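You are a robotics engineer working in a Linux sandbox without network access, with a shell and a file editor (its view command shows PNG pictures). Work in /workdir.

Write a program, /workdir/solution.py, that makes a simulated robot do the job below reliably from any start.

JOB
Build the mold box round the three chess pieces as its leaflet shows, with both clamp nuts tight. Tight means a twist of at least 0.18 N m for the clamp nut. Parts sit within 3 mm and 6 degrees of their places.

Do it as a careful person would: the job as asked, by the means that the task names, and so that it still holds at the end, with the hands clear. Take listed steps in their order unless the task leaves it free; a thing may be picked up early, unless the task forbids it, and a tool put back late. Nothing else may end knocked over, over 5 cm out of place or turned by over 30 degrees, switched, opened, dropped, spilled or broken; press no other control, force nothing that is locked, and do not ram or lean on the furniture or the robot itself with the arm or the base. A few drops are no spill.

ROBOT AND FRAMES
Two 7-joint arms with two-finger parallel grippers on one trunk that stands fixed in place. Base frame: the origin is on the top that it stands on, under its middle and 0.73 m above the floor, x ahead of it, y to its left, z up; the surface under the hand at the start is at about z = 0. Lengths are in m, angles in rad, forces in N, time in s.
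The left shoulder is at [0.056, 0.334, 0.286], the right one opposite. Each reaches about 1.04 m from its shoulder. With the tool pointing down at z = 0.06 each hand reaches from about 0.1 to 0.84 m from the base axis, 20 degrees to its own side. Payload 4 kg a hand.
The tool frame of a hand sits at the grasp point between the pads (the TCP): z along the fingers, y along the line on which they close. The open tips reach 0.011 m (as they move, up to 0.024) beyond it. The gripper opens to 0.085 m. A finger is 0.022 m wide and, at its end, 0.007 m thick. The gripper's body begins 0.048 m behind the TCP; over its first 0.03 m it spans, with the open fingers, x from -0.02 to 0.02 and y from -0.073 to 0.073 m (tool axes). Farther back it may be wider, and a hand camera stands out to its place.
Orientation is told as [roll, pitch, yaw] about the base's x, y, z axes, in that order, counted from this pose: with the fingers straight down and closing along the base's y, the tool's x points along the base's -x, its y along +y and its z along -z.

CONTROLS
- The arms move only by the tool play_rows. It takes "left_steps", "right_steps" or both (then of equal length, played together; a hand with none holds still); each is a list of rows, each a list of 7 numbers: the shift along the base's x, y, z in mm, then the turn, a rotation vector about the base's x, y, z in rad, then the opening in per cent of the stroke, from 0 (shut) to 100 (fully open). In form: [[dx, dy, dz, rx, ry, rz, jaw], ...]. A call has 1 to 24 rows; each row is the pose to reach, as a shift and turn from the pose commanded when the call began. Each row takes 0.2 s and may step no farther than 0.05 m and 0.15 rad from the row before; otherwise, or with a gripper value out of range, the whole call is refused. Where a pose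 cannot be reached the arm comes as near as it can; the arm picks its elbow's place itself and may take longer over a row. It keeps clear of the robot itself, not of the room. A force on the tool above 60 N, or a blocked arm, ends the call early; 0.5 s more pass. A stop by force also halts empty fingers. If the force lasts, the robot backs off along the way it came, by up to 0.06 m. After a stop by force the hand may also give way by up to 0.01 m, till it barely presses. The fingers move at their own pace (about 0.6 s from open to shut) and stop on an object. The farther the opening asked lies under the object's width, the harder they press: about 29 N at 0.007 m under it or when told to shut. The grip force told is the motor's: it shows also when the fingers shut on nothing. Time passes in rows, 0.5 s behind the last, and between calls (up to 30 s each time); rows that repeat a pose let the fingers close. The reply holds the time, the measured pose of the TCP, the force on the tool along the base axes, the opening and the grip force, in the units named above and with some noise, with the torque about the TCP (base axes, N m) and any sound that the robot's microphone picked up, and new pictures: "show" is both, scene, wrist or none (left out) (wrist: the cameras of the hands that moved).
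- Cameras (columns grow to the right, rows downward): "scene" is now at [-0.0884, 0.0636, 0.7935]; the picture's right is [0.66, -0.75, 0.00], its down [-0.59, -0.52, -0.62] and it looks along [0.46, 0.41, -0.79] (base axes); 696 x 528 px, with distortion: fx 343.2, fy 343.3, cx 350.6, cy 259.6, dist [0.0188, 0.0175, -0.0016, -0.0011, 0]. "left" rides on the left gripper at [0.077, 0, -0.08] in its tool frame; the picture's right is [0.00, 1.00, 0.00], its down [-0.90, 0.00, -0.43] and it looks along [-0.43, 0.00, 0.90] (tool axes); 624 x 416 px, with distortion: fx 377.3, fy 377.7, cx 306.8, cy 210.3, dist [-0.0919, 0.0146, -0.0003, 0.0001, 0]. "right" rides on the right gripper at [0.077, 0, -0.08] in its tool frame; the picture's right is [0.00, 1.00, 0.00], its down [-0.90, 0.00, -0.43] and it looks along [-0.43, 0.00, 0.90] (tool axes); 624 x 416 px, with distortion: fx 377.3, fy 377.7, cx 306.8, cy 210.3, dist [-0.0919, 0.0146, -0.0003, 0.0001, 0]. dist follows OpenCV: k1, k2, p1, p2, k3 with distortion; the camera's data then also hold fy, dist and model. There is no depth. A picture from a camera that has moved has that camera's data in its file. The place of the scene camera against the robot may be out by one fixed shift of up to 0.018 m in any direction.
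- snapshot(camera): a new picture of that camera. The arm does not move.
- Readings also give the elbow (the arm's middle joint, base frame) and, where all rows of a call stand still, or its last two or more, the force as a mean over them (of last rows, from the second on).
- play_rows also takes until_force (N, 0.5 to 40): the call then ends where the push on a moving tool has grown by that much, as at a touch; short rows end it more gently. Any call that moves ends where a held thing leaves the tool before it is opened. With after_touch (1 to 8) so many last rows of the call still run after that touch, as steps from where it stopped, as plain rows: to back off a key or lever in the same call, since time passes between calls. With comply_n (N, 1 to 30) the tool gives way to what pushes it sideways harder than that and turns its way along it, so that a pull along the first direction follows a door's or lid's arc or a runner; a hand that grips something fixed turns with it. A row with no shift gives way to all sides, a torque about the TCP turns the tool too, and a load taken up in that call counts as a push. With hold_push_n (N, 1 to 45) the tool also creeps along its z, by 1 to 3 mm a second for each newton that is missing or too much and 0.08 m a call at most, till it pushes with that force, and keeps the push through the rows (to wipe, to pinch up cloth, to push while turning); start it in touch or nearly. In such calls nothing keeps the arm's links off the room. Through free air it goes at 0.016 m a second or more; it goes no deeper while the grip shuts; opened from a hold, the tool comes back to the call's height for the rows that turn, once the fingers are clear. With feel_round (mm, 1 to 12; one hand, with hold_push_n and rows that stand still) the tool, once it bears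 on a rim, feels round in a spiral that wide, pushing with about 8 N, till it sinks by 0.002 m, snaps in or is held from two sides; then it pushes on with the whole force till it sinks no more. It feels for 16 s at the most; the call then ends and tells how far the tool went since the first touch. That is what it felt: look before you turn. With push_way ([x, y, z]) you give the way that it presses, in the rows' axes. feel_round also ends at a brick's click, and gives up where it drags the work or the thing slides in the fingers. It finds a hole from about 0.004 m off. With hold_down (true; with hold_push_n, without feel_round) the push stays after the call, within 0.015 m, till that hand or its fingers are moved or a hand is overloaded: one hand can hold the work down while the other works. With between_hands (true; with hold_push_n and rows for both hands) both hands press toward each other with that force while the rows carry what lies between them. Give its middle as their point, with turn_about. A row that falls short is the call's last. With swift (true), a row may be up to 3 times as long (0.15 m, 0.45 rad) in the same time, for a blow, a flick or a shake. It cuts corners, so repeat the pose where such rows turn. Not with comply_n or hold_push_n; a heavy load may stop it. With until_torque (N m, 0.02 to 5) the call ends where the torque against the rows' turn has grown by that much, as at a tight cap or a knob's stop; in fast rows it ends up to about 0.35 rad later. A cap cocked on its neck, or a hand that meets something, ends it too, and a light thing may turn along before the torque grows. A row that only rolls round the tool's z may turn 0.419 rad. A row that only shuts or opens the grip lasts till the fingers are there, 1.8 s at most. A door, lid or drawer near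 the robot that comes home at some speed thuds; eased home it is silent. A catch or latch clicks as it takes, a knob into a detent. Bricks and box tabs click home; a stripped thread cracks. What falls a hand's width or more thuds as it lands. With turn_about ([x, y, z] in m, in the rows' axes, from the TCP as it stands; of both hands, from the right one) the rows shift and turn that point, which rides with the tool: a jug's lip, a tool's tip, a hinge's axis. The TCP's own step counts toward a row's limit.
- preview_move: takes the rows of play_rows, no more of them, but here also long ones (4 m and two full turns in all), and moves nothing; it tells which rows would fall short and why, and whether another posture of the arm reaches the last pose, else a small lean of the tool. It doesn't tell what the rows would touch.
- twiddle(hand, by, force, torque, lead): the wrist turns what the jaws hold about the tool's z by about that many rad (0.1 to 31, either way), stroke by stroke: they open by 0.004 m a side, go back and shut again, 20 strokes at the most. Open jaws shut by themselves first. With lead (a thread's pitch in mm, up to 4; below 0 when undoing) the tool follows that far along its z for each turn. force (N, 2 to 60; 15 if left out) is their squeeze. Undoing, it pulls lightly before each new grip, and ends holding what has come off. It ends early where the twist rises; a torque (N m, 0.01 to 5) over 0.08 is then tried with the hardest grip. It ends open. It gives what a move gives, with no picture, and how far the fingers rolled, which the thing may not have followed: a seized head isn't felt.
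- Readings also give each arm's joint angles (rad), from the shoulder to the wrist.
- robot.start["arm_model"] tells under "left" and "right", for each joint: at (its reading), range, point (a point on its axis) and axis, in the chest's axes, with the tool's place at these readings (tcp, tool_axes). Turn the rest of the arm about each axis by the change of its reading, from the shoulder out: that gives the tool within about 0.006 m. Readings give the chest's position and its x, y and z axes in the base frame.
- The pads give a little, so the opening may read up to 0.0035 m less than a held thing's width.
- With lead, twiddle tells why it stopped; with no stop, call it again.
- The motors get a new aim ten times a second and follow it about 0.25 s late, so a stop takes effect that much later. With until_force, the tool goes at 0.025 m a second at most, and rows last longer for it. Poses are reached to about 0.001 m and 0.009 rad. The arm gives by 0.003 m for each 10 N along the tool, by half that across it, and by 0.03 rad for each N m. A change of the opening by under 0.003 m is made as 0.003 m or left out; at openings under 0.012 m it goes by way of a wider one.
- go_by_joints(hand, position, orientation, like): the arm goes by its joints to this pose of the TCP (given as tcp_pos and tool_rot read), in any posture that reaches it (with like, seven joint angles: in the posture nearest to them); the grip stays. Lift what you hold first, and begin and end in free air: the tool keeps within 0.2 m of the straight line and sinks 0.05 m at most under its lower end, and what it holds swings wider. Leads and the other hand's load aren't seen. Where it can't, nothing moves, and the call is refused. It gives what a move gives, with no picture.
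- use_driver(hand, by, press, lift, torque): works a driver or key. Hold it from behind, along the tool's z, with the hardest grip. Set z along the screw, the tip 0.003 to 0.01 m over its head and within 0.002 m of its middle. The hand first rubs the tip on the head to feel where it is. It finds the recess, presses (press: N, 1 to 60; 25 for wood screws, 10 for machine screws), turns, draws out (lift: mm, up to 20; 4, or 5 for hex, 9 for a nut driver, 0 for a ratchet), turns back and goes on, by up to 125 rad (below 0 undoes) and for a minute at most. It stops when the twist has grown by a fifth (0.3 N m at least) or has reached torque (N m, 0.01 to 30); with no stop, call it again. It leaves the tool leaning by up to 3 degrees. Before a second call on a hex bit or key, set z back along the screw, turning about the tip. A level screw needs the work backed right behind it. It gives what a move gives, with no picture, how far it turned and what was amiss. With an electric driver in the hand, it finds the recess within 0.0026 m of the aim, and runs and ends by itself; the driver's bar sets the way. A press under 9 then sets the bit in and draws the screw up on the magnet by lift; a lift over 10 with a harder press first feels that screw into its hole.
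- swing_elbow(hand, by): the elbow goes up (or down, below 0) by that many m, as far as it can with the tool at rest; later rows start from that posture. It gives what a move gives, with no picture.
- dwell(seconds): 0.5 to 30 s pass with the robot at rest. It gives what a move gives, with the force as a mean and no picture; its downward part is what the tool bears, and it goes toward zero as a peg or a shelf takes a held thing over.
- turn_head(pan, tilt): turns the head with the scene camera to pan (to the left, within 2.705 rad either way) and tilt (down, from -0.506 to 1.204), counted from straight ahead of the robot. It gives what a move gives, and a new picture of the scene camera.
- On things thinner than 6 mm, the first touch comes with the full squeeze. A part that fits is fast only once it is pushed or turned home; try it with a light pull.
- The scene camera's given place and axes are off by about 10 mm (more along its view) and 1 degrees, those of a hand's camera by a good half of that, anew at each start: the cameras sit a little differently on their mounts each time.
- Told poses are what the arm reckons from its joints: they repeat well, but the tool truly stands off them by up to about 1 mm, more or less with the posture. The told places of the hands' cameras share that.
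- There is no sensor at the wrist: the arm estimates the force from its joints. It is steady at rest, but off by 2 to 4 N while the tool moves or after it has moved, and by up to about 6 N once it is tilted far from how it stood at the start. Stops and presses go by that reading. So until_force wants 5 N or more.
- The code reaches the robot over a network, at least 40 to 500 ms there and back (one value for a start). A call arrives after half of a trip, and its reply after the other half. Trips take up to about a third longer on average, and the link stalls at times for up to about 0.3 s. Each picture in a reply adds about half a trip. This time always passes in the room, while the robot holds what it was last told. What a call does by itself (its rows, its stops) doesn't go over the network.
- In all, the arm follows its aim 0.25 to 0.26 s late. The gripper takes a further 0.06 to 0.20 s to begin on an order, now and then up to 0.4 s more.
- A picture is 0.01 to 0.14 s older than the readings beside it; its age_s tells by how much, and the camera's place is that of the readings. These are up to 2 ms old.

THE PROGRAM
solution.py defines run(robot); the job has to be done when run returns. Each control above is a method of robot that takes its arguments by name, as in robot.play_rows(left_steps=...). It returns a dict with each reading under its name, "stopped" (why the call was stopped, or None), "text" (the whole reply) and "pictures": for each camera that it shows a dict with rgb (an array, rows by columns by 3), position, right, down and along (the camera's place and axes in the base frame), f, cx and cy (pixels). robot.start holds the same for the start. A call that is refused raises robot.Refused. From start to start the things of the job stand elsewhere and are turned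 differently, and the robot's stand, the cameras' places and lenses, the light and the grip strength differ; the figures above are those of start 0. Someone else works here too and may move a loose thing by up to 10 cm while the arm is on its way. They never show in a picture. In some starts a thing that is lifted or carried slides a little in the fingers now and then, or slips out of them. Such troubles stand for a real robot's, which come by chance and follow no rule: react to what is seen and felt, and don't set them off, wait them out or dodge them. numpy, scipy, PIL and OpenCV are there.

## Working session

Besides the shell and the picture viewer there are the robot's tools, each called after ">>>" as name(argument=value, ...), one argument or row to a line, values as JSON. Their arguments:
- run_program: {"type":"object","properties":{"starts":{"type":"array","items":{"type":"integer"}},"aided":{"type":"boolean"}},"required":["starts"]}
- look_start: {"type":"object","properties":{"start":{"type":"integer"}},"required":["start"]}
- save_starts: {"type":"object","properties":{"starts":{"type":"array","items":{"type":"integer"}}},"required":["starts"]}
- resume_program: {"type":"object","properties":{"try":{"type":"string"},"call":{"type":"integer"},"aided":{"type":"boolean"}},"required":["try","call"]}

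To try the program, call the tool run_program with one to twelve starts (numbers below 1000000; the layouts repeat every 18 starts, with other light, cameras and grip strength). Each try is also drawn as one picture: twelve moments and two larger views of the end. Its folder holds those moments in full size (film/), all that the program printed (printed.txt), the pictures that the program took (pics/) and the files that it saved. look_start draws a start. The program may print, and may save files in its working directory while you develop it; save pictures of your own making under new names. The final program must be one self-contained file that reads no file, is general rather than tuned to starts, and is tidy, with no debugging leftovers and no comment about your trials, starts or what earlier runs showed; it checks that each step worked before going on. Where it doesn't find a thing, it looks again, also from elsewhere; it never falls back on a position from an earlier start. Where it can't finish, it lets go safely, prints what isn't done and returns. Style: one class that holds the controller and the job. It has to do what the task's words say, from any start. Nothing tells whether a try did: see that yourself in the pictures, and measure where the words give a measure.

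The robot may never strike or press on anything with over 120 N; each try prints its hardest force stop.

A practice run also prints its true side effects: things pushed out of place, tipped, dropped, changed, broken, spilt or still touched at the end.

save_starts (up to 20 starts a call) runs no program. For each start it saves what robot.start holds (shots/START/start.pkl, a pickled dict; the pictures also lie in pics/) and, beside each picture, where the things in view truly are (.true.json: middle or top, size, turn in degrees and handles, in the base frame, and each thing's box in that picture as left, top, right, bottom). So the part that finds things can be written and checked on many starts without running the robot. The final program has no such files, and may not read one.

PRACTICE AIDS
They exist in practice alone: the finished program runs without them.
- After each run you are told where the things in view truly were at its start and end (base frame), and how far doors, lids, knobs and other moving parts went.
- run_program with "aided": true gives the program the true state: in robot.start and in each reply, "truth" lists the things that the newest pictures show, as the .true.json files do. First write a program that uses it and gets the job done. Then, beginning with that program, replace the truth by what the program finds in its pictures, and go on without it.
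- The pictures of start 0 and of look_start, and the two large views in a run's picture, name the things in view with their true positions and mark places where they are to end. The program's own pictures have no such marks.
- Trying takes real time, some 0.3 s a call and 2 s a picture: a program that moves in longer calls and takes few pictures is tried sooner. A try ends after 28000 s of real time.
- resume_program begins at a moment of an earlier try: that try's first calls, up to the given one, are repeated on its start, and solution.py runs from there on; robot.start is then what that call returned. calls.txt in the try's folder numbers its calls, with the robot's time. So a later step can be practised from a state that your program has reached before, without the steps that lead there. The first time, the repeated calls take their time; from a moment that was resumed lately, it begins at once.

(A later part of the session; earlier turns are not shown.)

```bash
cd /workdir; sed -n 1,470p src/50_class.py
```

```text
# ----------------------------------------------------------------------------
# The job
# ----------------------------------------------------------------------------

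FLIGHT = 0.112          # the least height of the hand and its load on their way, above the studs
HIGH = 0.42             # a height from which the arm may go by its joints, above the leaflets
MOST_LEAN = 1.08        # rad from straight down that the tool may lean
TOUCH = 9               # N that end a careful descent
KIT_RADIUS = 0.55       # how far from the base the kit's parts are looked for
PITCH = 1.0             # mm a turn, of the studs' thread
SNUG, TIGHT = 0.12, 0.26  # N m
ROUNDS, SETBACKS = 90, 16  # how many steps may be begun, and how many may go wrong, before the job is given up


class MoldBoxBuilder:
    """The controller and the job. A step that goes wrong raises RuntimeError and is tried anew."""

    def __init__(self, robot):
        self.robot = robot
        self.readings = dict(robot.start)
        chest = pose_of(robot.start["chest position"], np.array(robot.start["chest axes"]).T)
        self.arms = {hand: arm_of(robot.start["arm_model"][hand], chest) for hand in HANDS}
        self.trunk = trunk_cloud(self.arms.values())
        self.parked = {hand: self.arm_cloud(hand) for hand in HANDS}
        self.jaws = {hand: STROKE for hand in HANDS}
        self.casts = {camera: [] for camera in HANDS + ("scene",)}
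        self.mounts = {}
        self.active = None
        self.load = None
        self.table, self.base = thing_of("table", np.eye(4)), thing_of("base", np.eye(4))
        self.seats = leaflet_seats(self.base)
        self.things, self.overview, self.album = [], [], []
        self.area = np.zeros((0, 2))
        self.last_seen = {}
        self.failed = []
        self.upset = False
        self.tight = False

    # ---- Controller ----

    def call(self, control, **arguments):
        try:
            reply = getattr(self.robot, control)(**arguments)
        except self.robot.Refused as refusal:
            raise RuntimeError(f"{control} was refused: {refusal}") from refusal
        self.readings.update(reply)
        return reply

    def tool(self, hand):
        return pose_of(self.readings[hand + "_tcp_pos"], tool_rotation(*self.readings[hand + "_tool_rot"][::-1]))

    def joints(self, hand):
        return np.array(self.readings[hand + "_joint angles"])

    def width(self, hand):
        return self.readings[hand + "_gripper_width"]

    def play(self, hand, poses, **options):
        """Plays one row for each pose; tells whether the hand got to the last."""
        for batch in np.array_split(np.array(poses), (len(poses) + 23) // 24):
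            steps = [step_between(self.tool(hand), pose) * [1000, 1000, 1000, 1, 1, 1] for pose in batch]
            rows = [[*map(float, step), float(100 * self.jaws[hand] / STROKE)] for step in steps]
            stopped = self.call("play_rows", **{hand + "_steps": rows}, **options)["stopped"]
            if stopped or (np.abs(step_between(self.tool(hand), batch[-1])) > [0.005] * 3 + [0.04] * 3).any():
                return False
        return True

    def follow_path(self, hand, path, stride=0.03):
        return self.play(hand, paced(path, stride, True) + path[-1:])

    def move(self, hand, goal, stride=0.03):
        return self.follow_path(hand, line(self.tool(hand), goal), stride)

    def descend(self, hand, goal, stride=0.005):
        """Goes straight to a pose, or to where the hand or its load first bears on something."""
        return self.play(hand, paced(line(self.tool(hand), goal), stride, False), until_force=TOUCH)

    def at_height(self, hand, z):
        return shifted(self.tool(hand), UP * (z - self.tool(hand)[2, 3]))

    def set_jaws(self, hand, opening):
        self.jaws[hand] = min(opening, STROKE)
        self.play(hand, [self.tool(hand)] * 2)

    def hand_boxes(self, hand):
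        return gripper_boxes(self.load.width if self.load else self.jaws[hand])

    def flight(self):
        return max([FLIGHT] + [height_of(KINDS[part.kind], part.pose)[1] + 0.012 for part in self.things if part.astray])

    def headroom(self, hand, pose):
        """How far the hand and its load are above the height of flight."""
        low = lowest(pose, self.hand_boxes(hand))
        if self.load:
            low = min(low, height_of(KINDS[self.load.kind], pose @ self.load.grip)[0])
        return low - self.flight()

    def rise(self, hand):
        """Takes the hand straight up to the height of flight."""
        short = -self.headroom(hand, self.tool(hand))
        if short > 0.002:
            self.move(hand, shifted(self.tool(hand), UP * short), 0.015)

    def arm_cloud(self, hand):
        tool, elbow = self.tool(hand), self.readings[hand + "_elbow"]
        wrist = carry(tool, (0, 0, -0.31))
        return np.vstack([rod(self.arms[hand].shoulder, elbow, 0.07), rod(elbow, wrist, 0.06),
                          rod(wrist, carry(tool, (0, 0, -0.08)), 0.11)])

    def cloud(self, hand=None, without=(), above=-1.0):
        """Points on all that a hand could run into while the other one is parked."""
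        points = np.vstack([carry(thing.pose, KINDS[thing.kind].cloud) for thing in all_but(self.things, without)]
                           + [self.trunk] + [self.parked[other] for other in HANDS if hand not in (None, other)])
        return points[points[:, 2] > above]

    def passable(self, hand, path, cloud):
        """Whether the joints can follow a path with the hand and its load clear of everything."""
        arm, joints, boxes = self.arms[hand], self.joints(hand), self.hand_boxes(hand)
        least = min(slack(arm, joints) - 0.01, 0.05)
        for pose in path:
            joints = follow(arm, joints, pose, 6)
            if slack(arm, joints) < least:
                return False
        poses = path[::2] + path[-1:]
        gaps = [box_gap(pose, boxes, cloud) for pose in poses]
        if self.load:
            gaps = np.minimum(gaps, [box_gap(pose @ self.load.grip, KINDS[self.load.kind].box, cloud) for pose in poses])
        return min(gaps) >= min(0.012, gaps[0] - 0.002, gaps[-1] - 0.002)

    def find_route(self, hand, goal):
        start, cloud = self.tool(hand), self.cloud(hand, above=FLIGHT - 0.01)
        floor = max(pose[2, 3] - self.headroom(hand, pose) for pose in (start, goal))
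        for height, extra_turn, pivot in product((floor, floor + 0.07, floor + 0.19), (0, 2 * np.pi, -2 * np.pi),
                                                 (None, self.arms[hand].shoulder)):
            path = route(start, goal, height, extra_turn, pivot)
            if self.passable(hand, path, cloud):
                return path
        return None

    def bearing(self, hand, pose):
        """The direction from a shoulder to the wrist."""
        return np.arctan2(*(carry(pose, (0, 0, -0.31)) - self.arms[hand].shoulder)[1::-1])

    def resting_pose(self, hand, bearing, radius, yaw):
        return pose_of(self.arms[hand].shoulder * [1, 1, 0] + [radius * np.cos(bearing), radius * np.sin(bearing), HIGH],
                       tool_rotation(yaw))

    def swing(self, hand, bearing, radius):
        """Goes by the joints to an easy posture high up; tells whether the robot found a way."""
        pose = self.resting_pose(hand, bearing, radius, bearing + np.pi)
        try:
            self.call("go_by_joints", hand=hand, position=pose[:3, 3].tolist(), orientation=tool_angles(pose).tolist(),
                      like=upright_posture(self.arms[hand], pose).tolist())
        except RuntimeError:
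            return False
        return True

    def unwind(self, hand, bearing, radius=0.4):
        """Goes high up and from there to an easy posture at a bearing, in short stages if need be."""
        pose = self.tool(hand)
        first = self.bearing(hand, pose)
        if pose[2, 3] < HIGH - 0.02:
            high = self.resting_pose(hand, first, 0.4, tool_angles(pose)[2])
            self.follow_path(hand, self.find_route(hand, high) or route(pose, high, 0, 0))
        if self.tool(hand)[2, 3] > HIGH - 0.03 and not self.swing(hand, bearing, radius):
            for stage in np.linspace(first, bearing, int(abs(bearing - first) / 1.2) + 2)[:-1]:
                self.swing(hand, stage, 0.4)
            self.swing(hand, bearing, radius)

    def travel(self, hand, goal):
        """Takes a hand through free air to a pose, with the other hand parked."""
        if self.active not in (None, hand):
            self.park(self.active)
        self.active = hand
        self.rise(hand)
        for _ in range(3):
            self.check_load(hand)
            path = self.find_route(hand, goal)
            arrived = path is not None and self.follow_path(hand, path, 0.03 if self.load else 0.045)
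            self.check_load(hand)
            if arrived:
                if abs(self.joints(hand)[2]) > 0.5:
                    self.call("swing_elbow", hand=hand, by=0.3)
                return
            self.unwind(hand, self.bearing(hand, goal))
        raise RuntimeError(f"the {hand} hand found no way")

    def park(self, hand):
        self.rise(hand)
        self.unwind(hand, 1.6 if hand == "left" else -1.6, 0.27)
        self.parked[hand], self.active = self.arm_cloud(hand), None

    def strain(self, hand, pose, opening, cloud, least=0.001):
        """How awkward a pose is for the joints and how cramped (infinite where it can't be had), and its posture."""
        joints = upright_posture(self.arms[hand], pose)
        margin = slack(self.arms[hand], joints)
        gap = box_gap(pose, gripper_boxes(opening), cloud) if margin > 0.08 else 0
        return 0.08 / margin + 0.004 / gap if gap > least else np.inf, joints

    def effort(self, hand, joints):
        """How far a hand has to go and to turn for a posture."""
        return 0.06 * np.abs(joints - self.joints(hand)).max() + (0.3 if self.active not in (None, hand) else 0)

    # ---- Looking ----

    def look(self, camera, picture=None):
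        picture = picture or self.robot.snapshot(camera=camera)["pictures"][camera]
        self.casts[camera].append(colour_cast(picture["rgb"]))
        view = view_of(picture, np.median(self.casts[camera], axis=0))
        view.camera, view.pose = camera, view.told @ self.mounts.get(camera, np.eye(4))
        if camera in HANDS:
            view.fingers, view.yaw = [(finger_mesh(self.width(camera)), self.tool(camera))], tool_angles(self.tool(camera))[2]
        return view

    def look_round(self):
        """Pictures of the whole table from the head."""
        return [self.look("scene", self.call("turn_head", pan=pan, tilt=1.0)["pictures"]["scene"])
                for pan in (0.75, 0.0, -0.75)]

    def bodies(self, *without):
        if self.load:
            self.load.pose = self.tool(self.active) @ self.load.grip
        return [body_of(thing) for thing in all_but(self.things + [self.load], without) if thing]

    def vantages(self, hand, target, distance, unlike, aslant):
        """Poses from which a hand's camera sees a point, best first, from other sides than some earlier views."""
        cloud, found = self.cloud(hand, above=FLIGHT - 0.01), []
        for slant in sorted((0.0, 0.3, -0.3, 0.6, -0.6, 0.9, -0.9), key=lambda slant: abs(slant - aslant)):
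            for yaw in np.arange(0.15, 2 * np.pi, np.pi / 8):
                pose = aimed_tool(target, distance * (1 + 0.4 * slant ** 2), yaw, slant)
                pose = shifted(pose, (carry(pose, CAMERA_AT) - target) * max(0, -self.headroom(hand, pose))
                               / (carry(pose, CAMERA_AT) - target)[2])
                cost, joints = self.strain(hand, pose, STROKE, cloud, 0.02)
                sight = carry(pose, CAMERA_AT) - target
                along = np.clip((cloud - target) @ sight / (sight @ sight), 0.4, 1)[:, None]
                if cost < np.inf and np.linalg.norm(cloud - target - along * sight, axis=1).min() > 0.025:
                    cost += sum(np.exp(3 * np.cos(yaw - view.yaw) - 3) for view in unlike)
                    found.append((cost + abs(slant - aslant) + self.effort(hand, joints), pose))
            if len(found) >= 10:
                break
        return sorted(found, key=lambda option: option[0])

    def look_at(self, target, distance, hands=None, unlike=(), aslant=0.0):
        """A picture of a point from the hand that is best placed for it, or None."""
        options = [(cost, hand, pose) for hand in hands or ([self.active] if self.load else self.mounts)
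                   for cost, pose in self.vantages(hand, target, distance, unlike, aslant)[:2]]
        loaded = self.load
        for _, hand, pose in sorted(options, key=lambda option: option[0])[:2]:
            try:
                self.travel(hand, pose)
                return self.look(hand)
            except RuntimeError as trouble:
                if loaded and not self.load:
                    raise
                print(trouble)
        return None

    def looks_at(self, target, distance, count, aslant=0.0):
        """Pictures of a point from several sides."""
        views = []
        for _ in range(count):
            view = self.look_at(target, distance, unlike=views, aslant=aslant)
            views += [view] if view else []
        return views

    def fit_base(self, views, pose, doubt, reaches=(8, 4, 2.5)):
        """Fits the base together with the posts and the frame on it; other things only hide some of it."""
        seats = [seat for seat in self.seats if seat.part and seat.kind in ("post", "frame")]
        mesh = joined(KINDS["base"].mesh, *(moved(KINDS[seat.kind].mesh, seat.pose) for seat in seats))
        return fit(views, mesh, pose, doubt, self.bodies(self.base, *(seat.part for seat in seats)), reaches)

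    def find_base(self, view):
        """The base's pose as one picture shows it, from afar or with a camera yet to be calibrated."""
        pose = search([view], KINDS["base"], [body_of(leaflet) for leaflet in self.known("leaflet")])[0]
        if np.cos(yaw_of(pose) - yaw_of(self.base.pose)) < 0:
            pose = pose @ flat_pose(0, 0, 0, np.pi)
        results = []
        for yaw in (0,) if any(seat.part for seat in self.seats) else (0, np.pi):
            result = self.fit_base([view], pose @ flat_pose(0, 0, 0, yaw), doubt_of(12, 12, 1, 4), (16, 12, 6))
            results.append(self.fit_base([view], result.pose, doubt_of(5, 5, 2, 2), (6, 3, 2.5)))
        return min(results, key=lambda result: result.miss)

    def calibrate(self):
        """Finds how each hand's camera sits on its mount, from looks at the base from all round."""
        sightings, self.album = [], []
        for hand in HANDS:
            views = []
            for along in (0.05, -0.05, 0.03, -0.03, 0.0, 0.0):
                view = self.look_at(carry(self.base.pose, (along, 0, 0)), 0.27 + 0.01 * len(views), [hand], views)
                if view is None:
                    break
                views.append(view)
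                result = self.find_base(view)
                if result.support > 0.7:
                    self.album.append(view)
                    sightings.append((hand, view.told, inverse(view.pose) @ result.pose))
                    self.base.pose = levelled(result.pose, 0)
                if sum(sighting[0] == hand for sighting in sightings) == 4:
                    break
        if len(sightings) < 3:
            raise RuntimeError("the mold base was not seen well enough")
        self.base.pose, mounts, error = solve_mounts(sightings, self.base.pose)
        if error > 0.002:
            raise RuntimeError("the looks at the mold base don't agree")
        self.mounts = mounts
        for view in self.album:
            view.pose = view.told @ mounts[view.camera]

    def get_bearings(self):
        """Finds the leaflets and the base from the head, then calibrates the hand cameras."""
        for hand in HANDS:
            self.move(hand, self.at_height(hand, HIGH))
            self.park(hand)
        self.things, self.overview = [], self.look_round()
        for _ in range(4):
            pose, score = search(self.overview, KINDS["leaflet"], self.bodies())
            if score < 0.6:
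                break
            result = fit(self.overview, KINDS["leaflet"].mesh, pose, doubt_of(25, 0.5, 0.3, 10), self.bodies(), (16, 10, 6, 3))
            self.things.append(thing_of("leaflet", result.pose))
        self.base.pose, score = search(self.overview, KINDS["base"], self.bodies())
        if score < 0.25:
            raise RuntimeError("the mold base is not in sight")
        self.things.append(self.base)
        self.calibrate()

    def survey(self):
        """Looks over the table round the base till all the kit is found."""
        for name in ("frame", "rack"):
            self.locate(name, self.overview + self.album)
        for view in self.album:
            self.notice(view)
        for target in self.lookouts(self.base.pose[:3, 3])[1:]:
            if not any(self.missing(seat.kind) for seat in self.seats):
                break
            view = self.look_at(target, 0.42)
            if view:
                self.album.append(view)
                for name in ("frame", "rack"):
                    self.locate(name, [view])
                self.notice(view)
        for leaflet in self.known("leaflet"):
            results = [fit(self.album, KINDS["leaflet"].mesh, leaflet.pose @ flat_pose(*shift), doubt_of(15, 0.5, 0.3, 3),
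                           self.bodies(leaflet), (16, 8, 4, 2.5)) for shift in ((0, 0), *circle(0.015, sides=4))]
            best = max(results, key=lambda result: result.support)
            if best.support > 0.35:
                leaflet.pose = best.pose
        self.area = np.vstack([carry(thing.pose, KINDS[thing.kind].mesh.points)[:, :2]
                               for thing in self.things if thing.kind != "leaflet"])

    def lookouts(self, centre):
        """Points of the table to look at, nearest to a centre first."""
        points = [centre * [1, 1, 0] + [0.2 * i, 0.24 * j, 0] for i, j in product(range(-3, 4), repeat=2)]
        points = [point for point in points if point[0] > -0.05 and np.linalg.norm(point[:2] - centre[:2]) < 0.6]
        return sorted(points, key=lambda point: np.linalg.norm(point - centre) + (point[0] < 0.02))

    def locate(self, name, views):
        """Finds the rack or the frame, if it is still missing, roughly in some pictures; then measures it."""
        pose, score = (None, 0) if self.known(name) else search(views, KINDS[name], self.bodies())
        views = self.looks_at(pose[:3, 3], 0.33, 2) if score > 0.3 else []
        pose, score = search(views, KINDS[name], self.bodies()) if views else (None, 0)
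        if score > 0.4:
            self.things += (fit_rack if name == "rack" else fit_frame)(views, pose, self.bodies())
        if not self.known("rest"):
            self.things += [thing_of("rest", levelled(frame.pose, 0)) for frame in self.known("frame")]
        self.album += views

    # ---- Keeping track of things ----

    def known(self, kind):
        return [thing for thing in self.things if thing.kind == kind]

    def loose(self, kind):
        return all_but(self.known(kind), [seat.part for seat in self.seats])

    def missing(self, kind):
        return len(self.known(kind)) < sum(seat.kind == kind for seat in self.seats)

    def forget(self, part):
        self.things, self.last_seen[part.kind] = all_but(self.things, [part]), middle_of(part)

    def review(self, view, colour):
        """Brings the small loose parts of a colour up to date with a picture."""
        names = SMALL_PARTS[colour]
        for part in [part for name in names for part in self.loose(name) if not part.astray]:
            distance = np.linalg.norm(middle_of(part) - view.pose[:3, 3])
            score, in_sight = agreement(view, *body_of(part), self.bodies(part))
            if in_sight < 0.7 or (score > 0.6 and distance > 1.1 * part.seen_from) or distance > 0.6:
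                continue
            pixel = project(view, carry(part.pose, KINDS[part.kind].cloud.mean(0)))
            found = recognise(view, pixel, names, part.pose[2, 3], self.bodies(part))
            if found:
                adopt(part, view, *found)
            elif score < 0.5 or (distance < 0.3 and not part.sure):
                self.forget(part)

    def notice(self, view):
        """Reviews the small loose parts in a picture, and takes note of new ones that stand on the table."""
        for colour, names in SMALL_PARTS.items():
            self.review(view, colour)
            for pixel in blobs(view, colour, self.bodies()):
                found = recognise(view, pixel, names, 0.0, self.bodies())
                if found and apart(found[1], self.base.pose) < KIT_RADIUS and all(
                        box_gap(thing.pose, KINDS[thing.kind].box, carry(found[1], [(0, 0, 0.003)])) > 0.006
                        for thing in self.things if thing.kind not in ("leaflet", "frame", "rest")):
                    self.things.append(thing_of(None, np.eye(4)))
                    adopt(self.things[-1], view, *found)

    def seek(self, name):
        """Looks for a part, near where it was last seen, then farther off and from other sides."""
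        colour = next(colour for colour, names in PARTS.items() if name in names)
        centre, views = self.last_seen.get(name, self.base.pose[:3, 3]), []
        for part in [part for other in SMALL_PARTS.get(colour, ()) for part in self.loose(other)]:
            if not part.sure and np.linalg.norm(middle_of(part) - centre) < 0.15:
                self.forget(part)
        for distance in (0.38, 0.3):
            tried = []
            for target in [centre * [1, 1, 0]] + self.lookouts(centre):
                view = self.look_at(target, distance, unlike=views[-2:])
                if view is None:
                    continue
                views.append(view)
                if colour not in SMALL_PARTS:
                    self.locate("frame" if name == "frame" else "rack", [view])
                for spot in sorted((on_level(view, pixel, 0.02) for pixel in blobs(view, colour, self.bodies())),
                                   key=lambda spot: np.linalg.norm(spot - centre)):
                    names = [other for other in PARTS[colour] if self.missing(other)]
                    if names and all(np.linalg.norm(spot - other) > 0.03 for other in tried):
                        tried.append(spot)
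                        self.examine(names, np.linspace(*(on_level(view, project(view, spot), z) for z in (0, 0.08)), 64))
                if not any(self.missing(other) for other in PARTS[colour]):
                    return
            if not self.missing(name):
                return
        raise RuntimeError(f"no {name} was found")

    def examine(self, names, spots, part=None):
        """Looks from three sides at what lies near a row of spots, or at a known part, and takes note of it."""
        target = spots[np.abs(spots[:, 2] - 0.02).argmin()]
        views = self.looks_at(target, 0.2 + 1.2 * max(0, KINDS[names[-1]].half.max() - 0.04), 3, 0.6)
        guesses = []
        if part:
            self.forget(part)
            guesses = [part.pose]
        elif "wall" in names[0]:
            guesses = [pose_at(slot) for slot in self.stops(names[0], np.eye(3), [])]
        found = len(views) > 1 and make_out(views, names, spots, self.bodies(), guesses)
        if found and all(np.linalg.norm(middle_of(other) - middle_of(thing_of(*found))) > 0.005
                         for name in names for other in self.known(name)):
            self.settle(*found)

    def settle(self, name, pose):
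        """Takes note of a part: it is in a free seat, or in the rack, or stands upright, or else it is astray."""
        kind, part = KINDS[name], thing_of(name, pose)
        upright = min((pose @ way for way in kind.turns), key=tilt_of)
        seats = [seat for seat in self.seats if seat.kind == name and seat.part is None
                 and apart(upright, pose_at(seat)) < 0.004 and abs(upright[2, 3] - seat.pose[2, 3]) < 0.003 + seat.stop]
        slots = [slot for rack in self.known("rack") if "wall" in name for slot in rack_places(rack, name, np.eye(3))
                 if np.abs((inverse(pose_at(slot)) @ upright)[1:3, 3]).max() < 0.003 and apart(upright, pose_at(slot)) < 0.04]
        if tilt_of(upright) < 0.1 and seats:
            seats[0].part, part.pose = part, pose_at(seats[0])
        elif tilt_of(upright) < 0.1 and slots:
            part.pose = pose_at(slots[0]) @ flat_pose((inverse(pose_at(slots[0])) @ upright)[0, 3], 0)
        elif name == "frame":
            part.pose = upright
        elif tilt_of(upright) < 0.1 and "wall" not in name:
            part.pose = grounded(kind, levelled(upright))
        else:
```

```bash
cd /workdir; sed -n 470,925p src/50_class.py; cat dev/hook.py
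```

```text
        else:
            part.astray = part.sure = True
        self.things.append(part)

    def track(self, holder, view, guess=None):
        """Brings the pose of the base or the rack, and of the parts in it, up to date; tells whether it was seen."""
        start = holder.pose if guess is None else guess
        for doubt, count in ((doubt_of(1, 0.4, 0.1, 0.15), 40), (doubt_of(3, 0.4, 0.1, 1.5), 120)):
            if holder is self.base:
                result, parts = self.fit_base([view], start, doubt), [seat.part for seat in self.seats if seat.part]
            else:
                result = fit([view], KINDS["rack"].mesh, start, doubt, self.bodies(holder))
                parts = [wall for name in PARTS[ORANGE] for wall in self.loose(name) if not wall.astray]
            if result.support > 0.55 and result.count >= count:
                shift = levelled(result.pose, 0) @ inverse(holder.pose)
                for thing in [holder] + parts:
                    thing.pose = shift @ thing.pose
                return True
        return False

    def watch_base(self, views):
        """Adds a picture of the whole base to some views; the base is searched for if it has been moved."""
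        for distance in (0.3, 0.36, 0.42):
            view = self.look_at(self.base.pose[:3, 3], distance, unlike=views)
            if view is not None:
                views.append(view)
                if self.track(self.base, view) or self.track(self.base, view, levelled(self.find_base(view).pose, 0)):
                    return view
        raise RuntimeError("the mold base was not found")

    def sits(self, seat, view):
        """Whether a picture shows a seat's part in place, or None where too little of it is in sight."""
        part, others = seat.part, self.bodies(seat.part)
        if "wall" in seat.kind:
            return shows_wall(view, part, others)
        result = fit([view], KINDS[seat.kind].face, part.pose, doubt_of(1.5, 0.5, 0.5, 1.5), others, (6, 3, 2.5))
        if result.count < 40:
            return None
        return bool(result.support > 0.45 and apart(result.pose, part.pose) < 0.0025)

    def inspect(self):
        """Looks at the parts on the base; a seat whose part is plainly not in it is free again."""
        seats, views = [seat for seat in self.seats if seat.part], []
        verdicts = [[] for _ in seats]
        for _ in range(3):
            view = self.watch_base(views)
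            for seat, said in zip(seats, verdicts):
                said.append(True in said or self.sits(seat, view))
            if all(True in said or False not in said for said in verdicts):
                return
        for seat, said in zip(seats, verdicts):
            if True not in said and said.count(False) >= 2:
                print(f"a {seat.kind} is not in its seat")
                self.forget(seat.part)
                seat.part, self.tight = None, False

    # ---- Planning ----

    def hover_over(self, kind, pose, grasp, width):
        """The tool's pose over a grasp, high enough for the part to clear everything."""
        low = min(lowest(pose @ grasp, gripper_boxes(width)), height_of(kind, pose)[0])
        return shifted(pose @ grasp, UP * (self.flight() - low))

    def handling(self, hand, kind, pose, grasp, width, cloud):
        """The strain of holding a part at a pose in this grasp and of the way up from there, and the posture."""
        opening = min(width + kind.room, STROKE)
        cost, joints = self.strain(hand, pose @ grasp, opening, cloud)
        if cost < np.inf:
            cost = max(cost, self.strain(hand, self.hover_over(kind, pose, grasp, width), opening, cloud)[0])
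        return cost, joints

    def mistrust(self, hand, pose):
        """How like a grasp is to those that went wrong."""
        return sum(np.exp(4 * np.trace(pose[:3, :3].T @ other[:3, :3]) - 12) for used, other in self.failed
                   if used == hand and apart(pose, other) < 0.02)

    def plan(self, parts, places, gone=(), enough=0.0):
        """The easiest way to take one of the parts to one of the places, or None; a cost under `enough` will do."""
        kind, grasps = KINDS[parts[0].kind], grasps_of(parts[0].kind)
        ways = [(place, place.pose @ way) for place in places for way in kind.turns]
        leans = np.array([leans_of(grasps, place.holder.pose @ way, 0, 0.01 if place.stop else MOST_LEAN, 0.1)
                          for place, way in ways])
        picks, memo, best = [], {}, SimpleNamespace(cost=np.inf)
        for part, hand in product(parts, self.mounts):
            floor = height_of(kind, part.pose)[0] if part.astray else 0
            costs, cloud = leans_of(grasps, part.pose, floor, MOST_LEAN, 0.7) + grasps.poor, self.cloud(hand, [part, *gone])
            bounds = costs + leans.min(0) + 0.4
            picks += [(bounds[k], costs[k], hand, part, cloud, k) for k in np.flatnonzero(bounds < np.inf)]
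        for bound, cost, hand, part, cloud, k in sorted(picks, key=lambda pick: pick[0]):
            if best.cost <= max(bound, enough):
                break
            grasp, width = grasps.poses[k], grasps.widths[k]
            strain, joints = self.handling(hand, kind, part.pose, grasp, width, cloud)
            if strain == np.inf:
                continue
            cost += strain + self.effort(hand, joints) + self.mistrust(hand, part.pose @ grasp)
            for w in np.argsort(leans[:, k]):
                if cost + leans[w, k] + 0.2 >= best.cost:
                    break
                place, way = ways[w]
                key = hand, id(part), ((place.holder.pose @ way @ grasp).round(3) + 0.0).tobytes()
                if key not in memo:
                    memo[key] = self.handling(hand, kind, place.holder.pose @ way, grasp, width, cloud)
                strain, posture = memo[key]
                total = cost + leans[w, k] + strain + (0.04 * np.abs(posture - joints).max() if strain < np.inf else 0)
                if total < best.cost:
                    best = SimpleNamespace(cost=total, hand=hand, part=part, grasp=grasp, width=width, place=place, way=way)
        return best if best.cost < np.inf else None

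    def plan_for(self, parts, seats):
        """A plan to take a part to a seat, or else to a stop from where it can be brought nearer to one."""
        name, goals = parts[0].kind, list(seats)
        plan = self.plan(parts, seats) if "wall" in name or not parts[0].astray else None
        gone = parts if len(parts) == 1 else []
        for stance in KINDS[name].stances if plan is None else ():
            stops = [stop for stop in self.stops(name, stance, gone)
                     if self.plan([thing_of(name, pose_at(stop), stop.astray)], goals, gone, 9)]
            plan = self.plan(parts, stops) if stops else None
            if plan:
                break
            goals += stops
        return plan

    def stops(self, name, stance, gone):
        """Free places where a part can be put down in a stance: a wall on edge in the rack, all else on the table."""
        kind, racks, upright = KINDS[name], self.known("rack"), stance[2, 2] > 0.9
        if "wall" in name and abs(stance[2, 1]) < 0.5:
            places, cloud = [place for rack in racks for place in rack_places(rack, name, stance)], self.cloud(None, gone + racks)
        else:
            cloud = self.cloud(None, gone)
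            yaws = [0] if upright and len(kind.turns) == ROUND else np.arange(6) * np.pi / 3
            places = [place_of(name, self.table, resting(kind, turn((0, 0, yaw)) @ stance, (*spot, 0)), astray=not upright)
                      for spot in self.free_spots(cloud) for yaw in yaws]
        return [place for place in places if box_gap(pose_at(place), kind.box, cloud) > 0.008]

    def free_spots(self, cloud):
        """A few points of the table among the kit's things that have room round them and are easy to reach."""
        grid = np.dstack(np.meshgrid(*map(np.arange, self.area.min(0), self.area.max(0), (0.015, 0.015)))).reshape(-1, 2)
        grid = grid[Delaunay(self.area).find_simplex(grid) >= 0]
        room = KDTree(cloud[cloud[:, 2] < 0.15, :2]).query(grid)[0]
        reach = np.abs([np.linalg.norm(grid - arm.shoulder[:2], axis=1) - 0.45 for arm in self.arms.values()])
        costs, spots = np.where(room > 0.03, reach.min(0) + 0.3 * reach.max(0) - 5 * room.clip(0, 0.08), np.inf), []
        while len(spots) < 6 and costs.min() < np.inf:
            spots.append(grid[costs.argmin()])
            costs[np.linalg.norm(grid - spots[-1], axis=1) < 0.07] = np.inf
        return spots

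    # ---- Handling ----

    def measure(self, part, view):
        """Brings a part's pose up to date from close by; tells whether it is sure."""
        if part.astray:
            part.sure = shows_part(view, part, self.bodies(part))
        elif part.kind == "frame":
            result = fit([view], *body_of(part), doubt_of(4, 2, 3, 3), self.bodies(part), axes=part.pose)
            part.sure = result.support > 0.6
            if part.sure:
                part.pose = grounded(KINDS["frame"], result.pose)
        elif "wall" in part.kind:
            part.sure = self.track(self.known("rack")[0], view)
        self.notice(view)
        part.doubts += not part.sure
        if part.doubts >= 3:
            self.forget(part)
        return part.sure and any(thing is part for thing in self.things)

    def approach(self, seats):
        """Hovers over a part for one of the seats; returns the plan once a close look bears it out, else None."""
        name, kind = seats[0].kind, KINDS[seats[0].kind]
        parts = [part for part in self.loose(name) if part.astray][:1] or self.loose(name)
        plan = self.plan_for(parts, seats)
        if plan is None:
            for part in parts:
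                self.forget(part)
            raise RuntimeError(f"there is no way to take the {name}")
        for _ in range(4):
            part, hand = plan.part, plan.hand
            self.jaws[hand] = min(plan.width + kind.room, STROKE)
            self.travel(hand, self.hover_over(kind, part.pose, plan.grasp, plan.width))
            tried = hand, part.pose @ plan.grasp
            if not self.measure(part, self.look(hand)) or part.kind != name:
                self.failed.append(tried)
                return None
            plan = self.plan([part], seats if any(plan.place is seat for seat in seats) else [plan.place])
            if plan is None:
                return None
            step = step_between(self.tool(hand), self.hover_over(kind, part.pose, plan.grasp, plan.width))
            if plan.hand == hand and np.linalg.norm(step[:3]) < 0.02 and np.linalg.norm(step[3:]) < 0.3:
                return plan
        return None

    def check_load(self, hand):
        if self.load and self.width(hand) < self.load.width - 0.0042:
            name, self.load = self.load.kind, None
            self.last_seen[name] = self.tool(hand)[:3, 3] * [1, 1, 0]
            raise RuntimeError(f"the {name} slipped out of the fingers")

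    def reach_round(self, hand, part, grasp):
        """Lets the open fingers down round a part."""
        goal = part.pose @ grasp
        self.descend(hand, goal)
        if np.linalg.norm(self.tool(hand)[:3, 3] - goal[:3, 3]) > 0.0035:
            raise RuntimeError(f"the fingers did not get round the {part.kind}")

    def grip(self, plan):
        """Comes down between the pads' planes, looks once more and shuts the fingers on a part."""
        hand, part, kind = plan.hand, plan.part, KINDS[plan.part.kind]
        goal = part.pose @ plan.grasp
        way = UP - goal[2, 1] * goal[:3, 1]
        clear = height_of(kind, part.pose)[1] + 0.012 - lowest(goal, gripper_boxes(plan.width))
        self.jaws[hand] = min(plan.width + kind.room, STROKE)
        self.move(hand, self.hover_over(kind, part.pose, plan.grasp, plan.width))
        self.descend(hand, shifted(goal, way * clear / way[2]), 0.01)
        if not shows_part(self.look(hand), part, self.bodies(part)):
            raise RuntimeError(f"the {part.kind} is not where it was")
        self.reach_round(hand, part, plan.grasp)
        self.set_jaws(hand, 0)
        if not -0.0042 < self.width(hand) - plan.width < 0.002:
            raise RuntimeError(f"the fingers did not close on the {part.kind}")

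    def pick(self, plan):
        """Takes a part up. One that can't be taken is forgotten, so that it is looked for anew."""
        hand, part = plan.hand, plan.part
        self.failed.append((hand, part.pose @ plan.grasp))
        try:
            self.grip(plan)
        finally:
            self.forget(part)
        self.failed.pop()
        holder, depth = self.table, 0.0
        if "wall" in part.kind and not part.astray:
            holder, depth = self.known("rack")[0], (RACK_TOP - RACK_FLOOR) / 1000
        part.home = place_of(part.kind, holder, inverse(holder.pose) @ part.pose, depth, astray=part.astray)
        part.grip = part.taken = inverse(self.tool(hand)) @ part.pose
        self.load, part.width = part, plan.width
        self.rise(hand)
        self.check_load(hand)

    def feel_grip(self, hand, view):
        """Brings the load's pose in the fingers up to date; it is taken to have slid only where that is plain."""
        part, tool = self.load, self.tool(hand)
        face, others, pads = face_of(part), self.bodies(part), tool @ pose_of((0, 0, 0.018))
        result = fit([view], face, tool @ part.taken, np.array([1.5, 0.8, 0.4, 2, 3, 2]) / 1000, others, axes=tool)
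        if part.width > 0.01 and result.miss > 0.3:
            slid = min((fit([view], face, pads @ nudge([0, 0, slide, 0, swing, 0]) @ inverse(pads) @ tool @ part.taken,
                            np.array([2, 0.8, 3, 4, 80, 4]) / 1000, others, (10, 5, 2.5), pads)
                        for slide, swing in product((0.002, 0.007, 0.012), (0, -0.14, 0.14))), key=lambda fitted: fitted.miss)
            if slid.count >= 60 and slid.support > 0.5 and slid.miss < result.miss - 0.11:
                result, part.taken = slid, inverse(tool) @ slid.pose
        if result.support > 0.5:
            part.grip = inverse(tool) @ result.pose
        return result

    def insert(self, hand, place, way):
        """Lets the load down into a seat or a slot, from right above it."""
        part, holder, high = self.load, place.holder, self.tool(hand)[2, 3]

        def goal(height, aside=0.0):
            across = pose_at(place)[:3, 1] * aside
            return shifted(holder.pose @ way, UP * height + across) @ inverse(part.grip)

        def seated():
            self.check_load(hand)
            short, run = self.tool(hand)[2, 3] - goal(place.stop)[2, 3], place.depth - place.stop
            return short < min(run / 2, max(0.005, run / 4))

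        for aside in (0, 0, 0) if holder is self.base else (0, 0.0015, -0.0015, 0.003, -0.003):
            for height in (place.depth + 0.012, place.depth + 0.004):
                view = self.look(hand)
                if not self.track(holder, view) and holder is self.base and height > place.depth + 0.01:
< truncated lines 271-298 >
...].room * 0.7)

    def deliver(self, hand, place, way):
        """Carries the load to a place and lets go of it there. One that was astray is to be looked over."""
        part, pose = self.load, place.holder.pose @ way
        self.travel(hand, self.hover_over(KINDS[part.kind], pose, inverse(part.grip), part.width))
        if place.depth:
            self.insert(hand, place, way)
        else:
            self.lower(hand, pose @ inverse(part.grip))
        if place.stop:
            self.roll(hand, 0.5 * np.sign(self.joints(hand)[6] or 1), hold_push_n=6)
        self.release(hand, pose_at(place))
        if place.holder is self.base:
            place.part = part
        part.astray = place.astray or (part.astray and place.holder is not self.base)

    def let_go(self):
        """Frees the working hand. A part that is still in it goes back, or at least down where the hand is."""
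        hand = self.active
        try:
            if self.load:
                self.deliver(hand, self.load.home, self.load.home.pose)
        except RuntimeError as trouble:
            print(trouble)
        if self.load:
            part = self.load
            self.lower(hand, shifted(self.tool(hand), -UP * (self.headroom(hand, self.tool(hand)) + self.flight())))
            self.release(hand, self.tool(hand) @ part.grip)
            part.astray = True
        if hand:
            if self.jaws[hand] == 0:
                self.set_jaws(hand, self.width(hand) + 0.014)
            self.rise(hand)

    # ---- The clamp nuts ----

    def roll(self, hand, angle, **options):
        tool, count = self.tool(hand), int(abs(angle) / 0.3) + 1
        self.play(hand, [tool @ flat_pose(0, 0, 0, angle * (k + 1) / count) for k in range(count)], **options)

    def twiddle(self, hand, turns, torque):
        """Turns the nut between the fingers by so many turns, or till it takes a torque; tells whether it did."""
        left, way = 2 * np.pi * abs(turns), np.sign(turns)
        for _ in range(int(abs(turns)) + 2):
            reply = self.call("twiddle", hand=hand, by=float(way * min(left, 12.5)), force=150 * torque,
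                              torque=torque, lead=float(way * PITCH))
            self.jaws[hand], left = self.width(hand), left - abs(reply["fingers rolled"])
            if reply["stopped"] and "twist" not in reply["stopped"]:
                raise RuntimeError(f"the nut could not be turned: {reply['stopped']}")
            if reply["stopped"] or left < 0.3:
                break
        return bool(reply["stopped"])

    def take_nut(self, seat):
        """Brings open fingers round a nut on its stud; returns the hand."""
        kind = KINDS["nut"]
        plan = self.plan([seat.part], [seat])
        if not plan:
            raise RuntimeError("there is no way to the nut")
        self.jaws[plan.hand] = plan.width + 0.012
        for _ in range(3):
            self.travel(plan.hand, self.hover_over(kind, seat.part.pose, plan.grasp, plan.width))
            if self.track(self.base, self.look(plan.hand)):
                self.move(plan.hand, shifted(seat.part.pose @ plan.grasp, UP * 0.022))
                self.reach_round(plan.hand, seat.part, plan.grasp)
                return plan.hand
            self.watch_base([])
        raise RuntimeError("the mold box could not be made out over the nut")

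    def screw_down(self, seat, torque, back=0.0):
        """Turns a nut till it takes a torque, and then back by some turns."""
        hand = self.take_nut(seat)
        if not self.twiddle(hand, 9, torque):
            raise RuntimeError("the nut does not get tight")
        if back:
            self.twiddle(hand, -back, torque)
        self.rise(hand)

    def clamp(self):
        """Tightens the nuts in turn; a single one would lever the frame up over the nearer wall."""
        first, second = self.seats[-2:]
        self.screw_down(second, SNUG, 0.4)
        for seat in (first, second, first):
            self.screw_down(seat, TIGHT)
        self.tight = True

    # ---- The steps ----

    def fill(self, seats):
        """Brings a part to one of the seats, which are all of one kind, or one stop nearer to them."""
        plan = self.approach(seats)
        if plan is None:
            return
        hand, place = plan.hand, plan.place
        self.pick(plan)
        self.deliver(hand, place, plan.way)
        if place.stop:
            self.twiddle(hand, 5, SNUG)
        self.rise(hand)
        if place.part:
            view = self.look(hand)
            if not (self.track(self.base, view) and self.sits(place, view)):
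                self.inspect()

    def advance(self):
        """Does the next thing that the job needs; tells whether there was one."""
        free = [seat for seat in self.seats if seat.part is None]
        unsure = [part for part in self.things if part.astray and not part.sure]
        if not self.mounts:
            self.get_bearings()
        elif not len(self.area):
            self.survey()
        elif self.upset:
            self.let_go()
            self.inspect()
        elif unsure:
            self.examine([unsure[0].kind], np.tile(middle_of(unsure[0]), (64, 1)), unsure[0])
        elif free and self.missing(free[0].kind):
            self.seek(free[0].kind)
        elif free:
            self.fill([seat for seat in free if seat.kind == free[0].kind])
        elif not self.tight:
            self.clamp()
            self.inspect()
        else:
            return False
        self.upset = False
        return True

    def run(self):
        troubles = []
        for _ in range(ROUNDS):
            try:
                if not self.advance():
                    break
            except (RuntimeError, ValueError, cv2.error) as trouble:
                print(trouble)
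                troubles.append(str(trouble))
                self.upset = True
                if len(troubles) >= SETBACKS or troubles[-4:] == 4 * troubles[-1:]:
                    break
        try:
            self.let_go()
            if self.active:
                self.park(self.active)
        except RuntimeError as trouble:
            print(trouble)
        undone = [f"a {seat.kind} is not in place" for seat in self.seats if seat.part is None]
        undone += [] if self.tight else ["the clamp nuts are not tight"]
        print("Not done: " + "; ".join(undone) if undone else "The mold box is built and clamped.")


def run(robot):
    MoldBoxBuilder(robot).run()


# ======== DEV HOOK (not part of the final program) ========
import time as _time, traceback as _tb, pickle as _pickle
np.set_printoptions(precision=3, suppress=True, linewidth=200)
_NAMES = {"base": "mold base", "rook": "resin rook", "bishop": "resin bishop", "pawn": "resin pawn", "post": "corner post",
          "frame": "top frame", "nut": "clamp nut", "long wall": "long wall", "short wall": "short wall", "leaflet": "leaflet"}
def _show(pose):
    return f'{np.round(pose[:3,3]*1000,1)} {np.round(np.degrees(Rotation.from_matrix(pose[:3,:3]).as_euler("xyz")),1)}'
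_S = SimpleNamespace(job=None, n=0, truth={}, view=0, cpu=_time.process_time(), drawn=0, wall=_time.time())
def _log(*a):
    print(f'[{_S.n:3d} t{_S.job.readings["t"]:.0f} c{_time.process_time()-_S.cpu:.0f} w{_time.time()-_S.wall:.0f}]', *a, flush=True)
class _Robot:
    def __init__(s, r): s.r = r; s.start = r.start; s.Refused = r.Refused; s.note(r.start)
    def note(s, reply):
        if reply.get("truth"): _S.truth = reply["truth"]
    def __getattr__(s, name):
        def f(**k):
            _S.n += 1
            reply = getattr(s.r, name)(**k); s.note(reply)
            if name == "twiddle": _log("   tw", k["by"], reply.get("fingers rolled"), reply.get("strokes"))
            if name == "play_rows" and "feel_round" in k: _log("   feel", reply["text"][-200:].replace("\n", " | "))
            if reply.get("sound") or "sound" in reply.get("text", "") or "heard" in reply.get("text", ""): _log("   SOUND", reply.get("sound"), reply["text"][-160:].replace("\n", " | "))
            if reply.get("stopped"):
                h = k.get("hand") or ("left" if "left_steps" in k else "right")
                _log("   stopped", name, reply["stopped"], reply.get(h + "_tcp_pos"), reply.get(h + "_ft_force"), reply.get(h + "_gripper_width"))
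            return reply
        return f
def _err(thing, pose=None):
    pose = thing.pose if pose is None else pose
    if thing.kind not in _NAMES: return ""
    m = carry(pose, KINDS[thing.kind].middle)
    ts = [t for t in _S.truth if t["name"] == _NAMES.get(thing.kind)]
    if thing.kind == "leaflet": m = carry(pose, (0, 0.0965, 0.1325))
    if not ts: return ""
    t = min(ts, key=lambda t: np.linalg.norm(m - t["centre"]))
    return f'err {np.round((m - t["centre"]) * 1000, 1)} yaw {(np.degrees(yaw_of(pose)) - t["yaw"] + 180) % 360 - 180:.0f} tilt {t["tilt"]}'
def _draw(view, bodies, name, others=()):
    im = cv2.resize(np.clip(view.rgb[..., ::-1], 0, 255).astype("u1"), None, fx=1.5, fy=1.5, interpolation=cv2.INTER_CUBIC)
    for k, (m, p) in enumerate(bodies):
        for q in outline(view, m, p, list(others) + bodies[:k] + bodies[k+1:]).pixels:
            cv2.circle(im, tuple(np.round((q + 0.5) * 1.5 - 0.5).astype(int)), 1, (0, 0, 255), -1)
    cv2.imwrite(f"d{_S.n:03d}_{name}.jpg", im)
def _wrap(name, after):
    old = getattr(MoldBoxBuilder, name)
    def new(self, *a, **k):
        t = _time.process_time(); r = old(self, *a, **k); _S.cpu += _time.process_time() - _time.process_time()
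        after(self, r, *a, **k); return r
    setattr(MoldBoxBuilder, name, new)
def _things(self, *a, **k):
    for t in self.things: _log("  ", t.kind, _show(t.pose), t.sure, _err(t))
_wrap("get_bearings", lambda s, r: (_log("mounts", {h: _show(m) for h, m in s.mounts.items()}), _things(s)))
_wrap("survey", _things)
_wrap("find_base", lambda s, r, v: _log("find_base", v.camera, _show(r.pose), round(r.support, 2), r.count, round(r.miss, 2)))
_wrap("unwind", lambda s, r, h, *a: _log("unwind", h, np.round(s.joints(h), 2)))
_wrap("swing", lambda s, r, h, *a: r or _log("SWING refused", h, a))
_wrap("travel", lambda s, r, h, g: _log("travel", h, np.round(g[:3, 3], 3), np.round(tool_angles(g), 2), "J", np.round(s.joints(h), 2)))
def _say(p):
    if not p: return "NONE"
    a, b = p.part.pose @ p.grasp, p.place.holder.pose @ p.way @ p.grasp
    return f"{p.part.kind} {p.part.pose[:2, 3].round(3)} {p.cost:.2f} {p.hand} lean {np.degrees(np.arccos(-a[2,2])):.0f}/{np.degrees(np.arccos(-b[2,2])):.0f} w{p.width*1000:.0f} -> {p.place.holder.kind} {pose_at(p.place)[:3,3].round(3)} tilt {np.degrees(tilt_of(p.place.pose)):.0f}"
_wrap("plan_for", lambda s, r, *a: _log("plan", _say(r)))
_wrap("approach", lambda s, r, *a: _log("approached", _say(r)))
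_wrap("measure", lambda s, r, p, v: (_log("measure", p.kind, r, _show(p.pose), _err(p)), _draw(v, [body_of(p)], "measure", s.bodies(p))))
_wrap("pick", lambda s, r, p: _log("picked", p.part.kind, "width", s.width(p.hand), "grip", _show(p.part.grip)))
_wrap("feel_grip", lambda s, r, h, v: (_log("  grip", _show(s.load.grip), round(r.support, 2), r.count, round(r.miss, 2), "w", s.width(h), _err(s.load, r.pose)),
      _draw(v, [(face_of(s.load), r.pose)], "grip", s.bodies(s.load))))
_wrap("track", lambda s, r, h, *a: _log("  track", h.kind, r, _show(h.pose), _err(h)))
_wrap("insert", lambda s, r, h, p, w: _log("inserted", p.kind, p.holder.kind, s.readings[h + "_ft_force"]))
_wrap("fill", lambda s, r, seats: _AID and _log("filled", [(t["name"], np.round(1000 * carry(inverse(s.base.pose), t["centre"]), 1), t["tilt"], t["foot_top_z"]) for t in _S.truth if t["name"] == _NAMES[seats[0].kind]]))
def _tr(self, *names):
    return [(t["name"][-5:], np.round(1000 * carry(inverse(self.base.pose), t["centre"]), 1).tolist(), t["yaw"], t["tilt"]) for t in _S.truth if t["name"] in names]
_wrap("sits", lambda s, r, seat, v: r or (_log("  sits", seat.kind, seat.pose[:2, 3], r), r is False and _draw(v, [(KINDS[seat.kind].face, seat.part.pose)], "sits_" + seat.kind[:4], s.bodies(seat.part))))
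_wrap("inspect", lambda s, r: _log("inspected"))
_wrap("twiddle", lambda s, r, h, turns, torque: (_log("twiddle", h, turns, torque, r, _show(s.tool(h))), _AID and (s.call("snapshot", camera=h), _log("     ", _tr(s, "clamp nut", "top frame", "mold base")))))
_wrap("deliver", lambda s, r, h, p, w: _log("delivered", p.kind, p.holder.kind, _show(pose_at(p))))
_wrap("seek", lambda s, r, k: _log("sought", k))
_wrap("examine", lambda s, r, names, spots, *a: _log("examined", names, spots[16].round(3)))
_wrap("settle", lambda s, r, name, pose: _log("SETTLE", name, _show(pose), "astray" * s.things[-1].astray, _err(s.things[-1])))
_wrap("forget", lambda s, r, p: _log("  forget", p.kind, p.pose[:3, 3].round(3)))
def _dump(self, *a):
    state = {k: v for k, v in vars(self).items() if k not in ("robot", "overview", "album")}
    state["readings"] = {k: v for k, v in state["readings"].items() if k not in ("pictures", "truth")}
    _pickle.dump(state, open(f"state_{_S.n:03d}.pkl", "wb"))
_wrap("advance", _dump)
_adv = MoldBoxBuilder.advance
def _advance(self):
    try: return _adv(self)
    except Exception as e:
        _log("TROUBLE", repr(e))
        if not isinstance(e, RuntimeError): _tb.print_exc(file=__import__("sys").stdout)
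        raise
MoldBoxBuilder.advance = _advance
_oldshows = shows_part
def shows_part(view, part, others):
    before = part.pose; r = _oldshows(view, part, others)
    _log("  shows", part.kind, r, np.round(1000 * (part.pose - before)[:3, 3], 1), _err(part))
    if not r: _draw(view, [body_of(part)], "shows", others)
    return r
_AID = False
_RESUME = None
_look = MoldBoxBuilder.look
def _looked(self, camera, picture=None):
    view = _look(self, camera, picture)
    state = dict(n=_S.n, camera=camera, pose=view.pose, told=view.told, cast=np.median(self.casts[camera], axis=0), things=[dict(vars(t)) for t in self.things],
                 load=self.load and dict(vars(self.load)), tool=camera in HANDS and self.tool(camera), width=camera in HANDS and self.width(camera), truth=_S.truth)
    with open("looks.pkl", "ab") as f: _pickle.dump(state, f)
    return view
MoldBoxBuilder.look = _looked
def run(robot):
    global _AID
    print("wall", _time.strftime("%H:%M:%S"))
    _AID = bool(robot.start.get("truth"))
    if _RESUME:
        import base64, zlib
        _S.job = MoldBoxBuilder.__new__(MoldBoxBuilder)
        vars(_S.job).update(_pickle.loads(zlib.decompress(base64.b64decode(_RESUME[1]))), robot=_Robot(robot), overview=[], album=[])
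        _S.job.readings.update(robot.start); _S.n = _RESUME[0]
        if "_after_resume" in globals(): _after_resume(_S.job)
    else:
        _S.job = MoldBoxBuilder(_Robot(robot))
    try: _S.job.run()
    except Exception: _tb.print_exc(file=__import__("sys").stdout)
    _log("end")
    print(("." * 99 + "\n") * 0 + " " * 2500 + "end")
```

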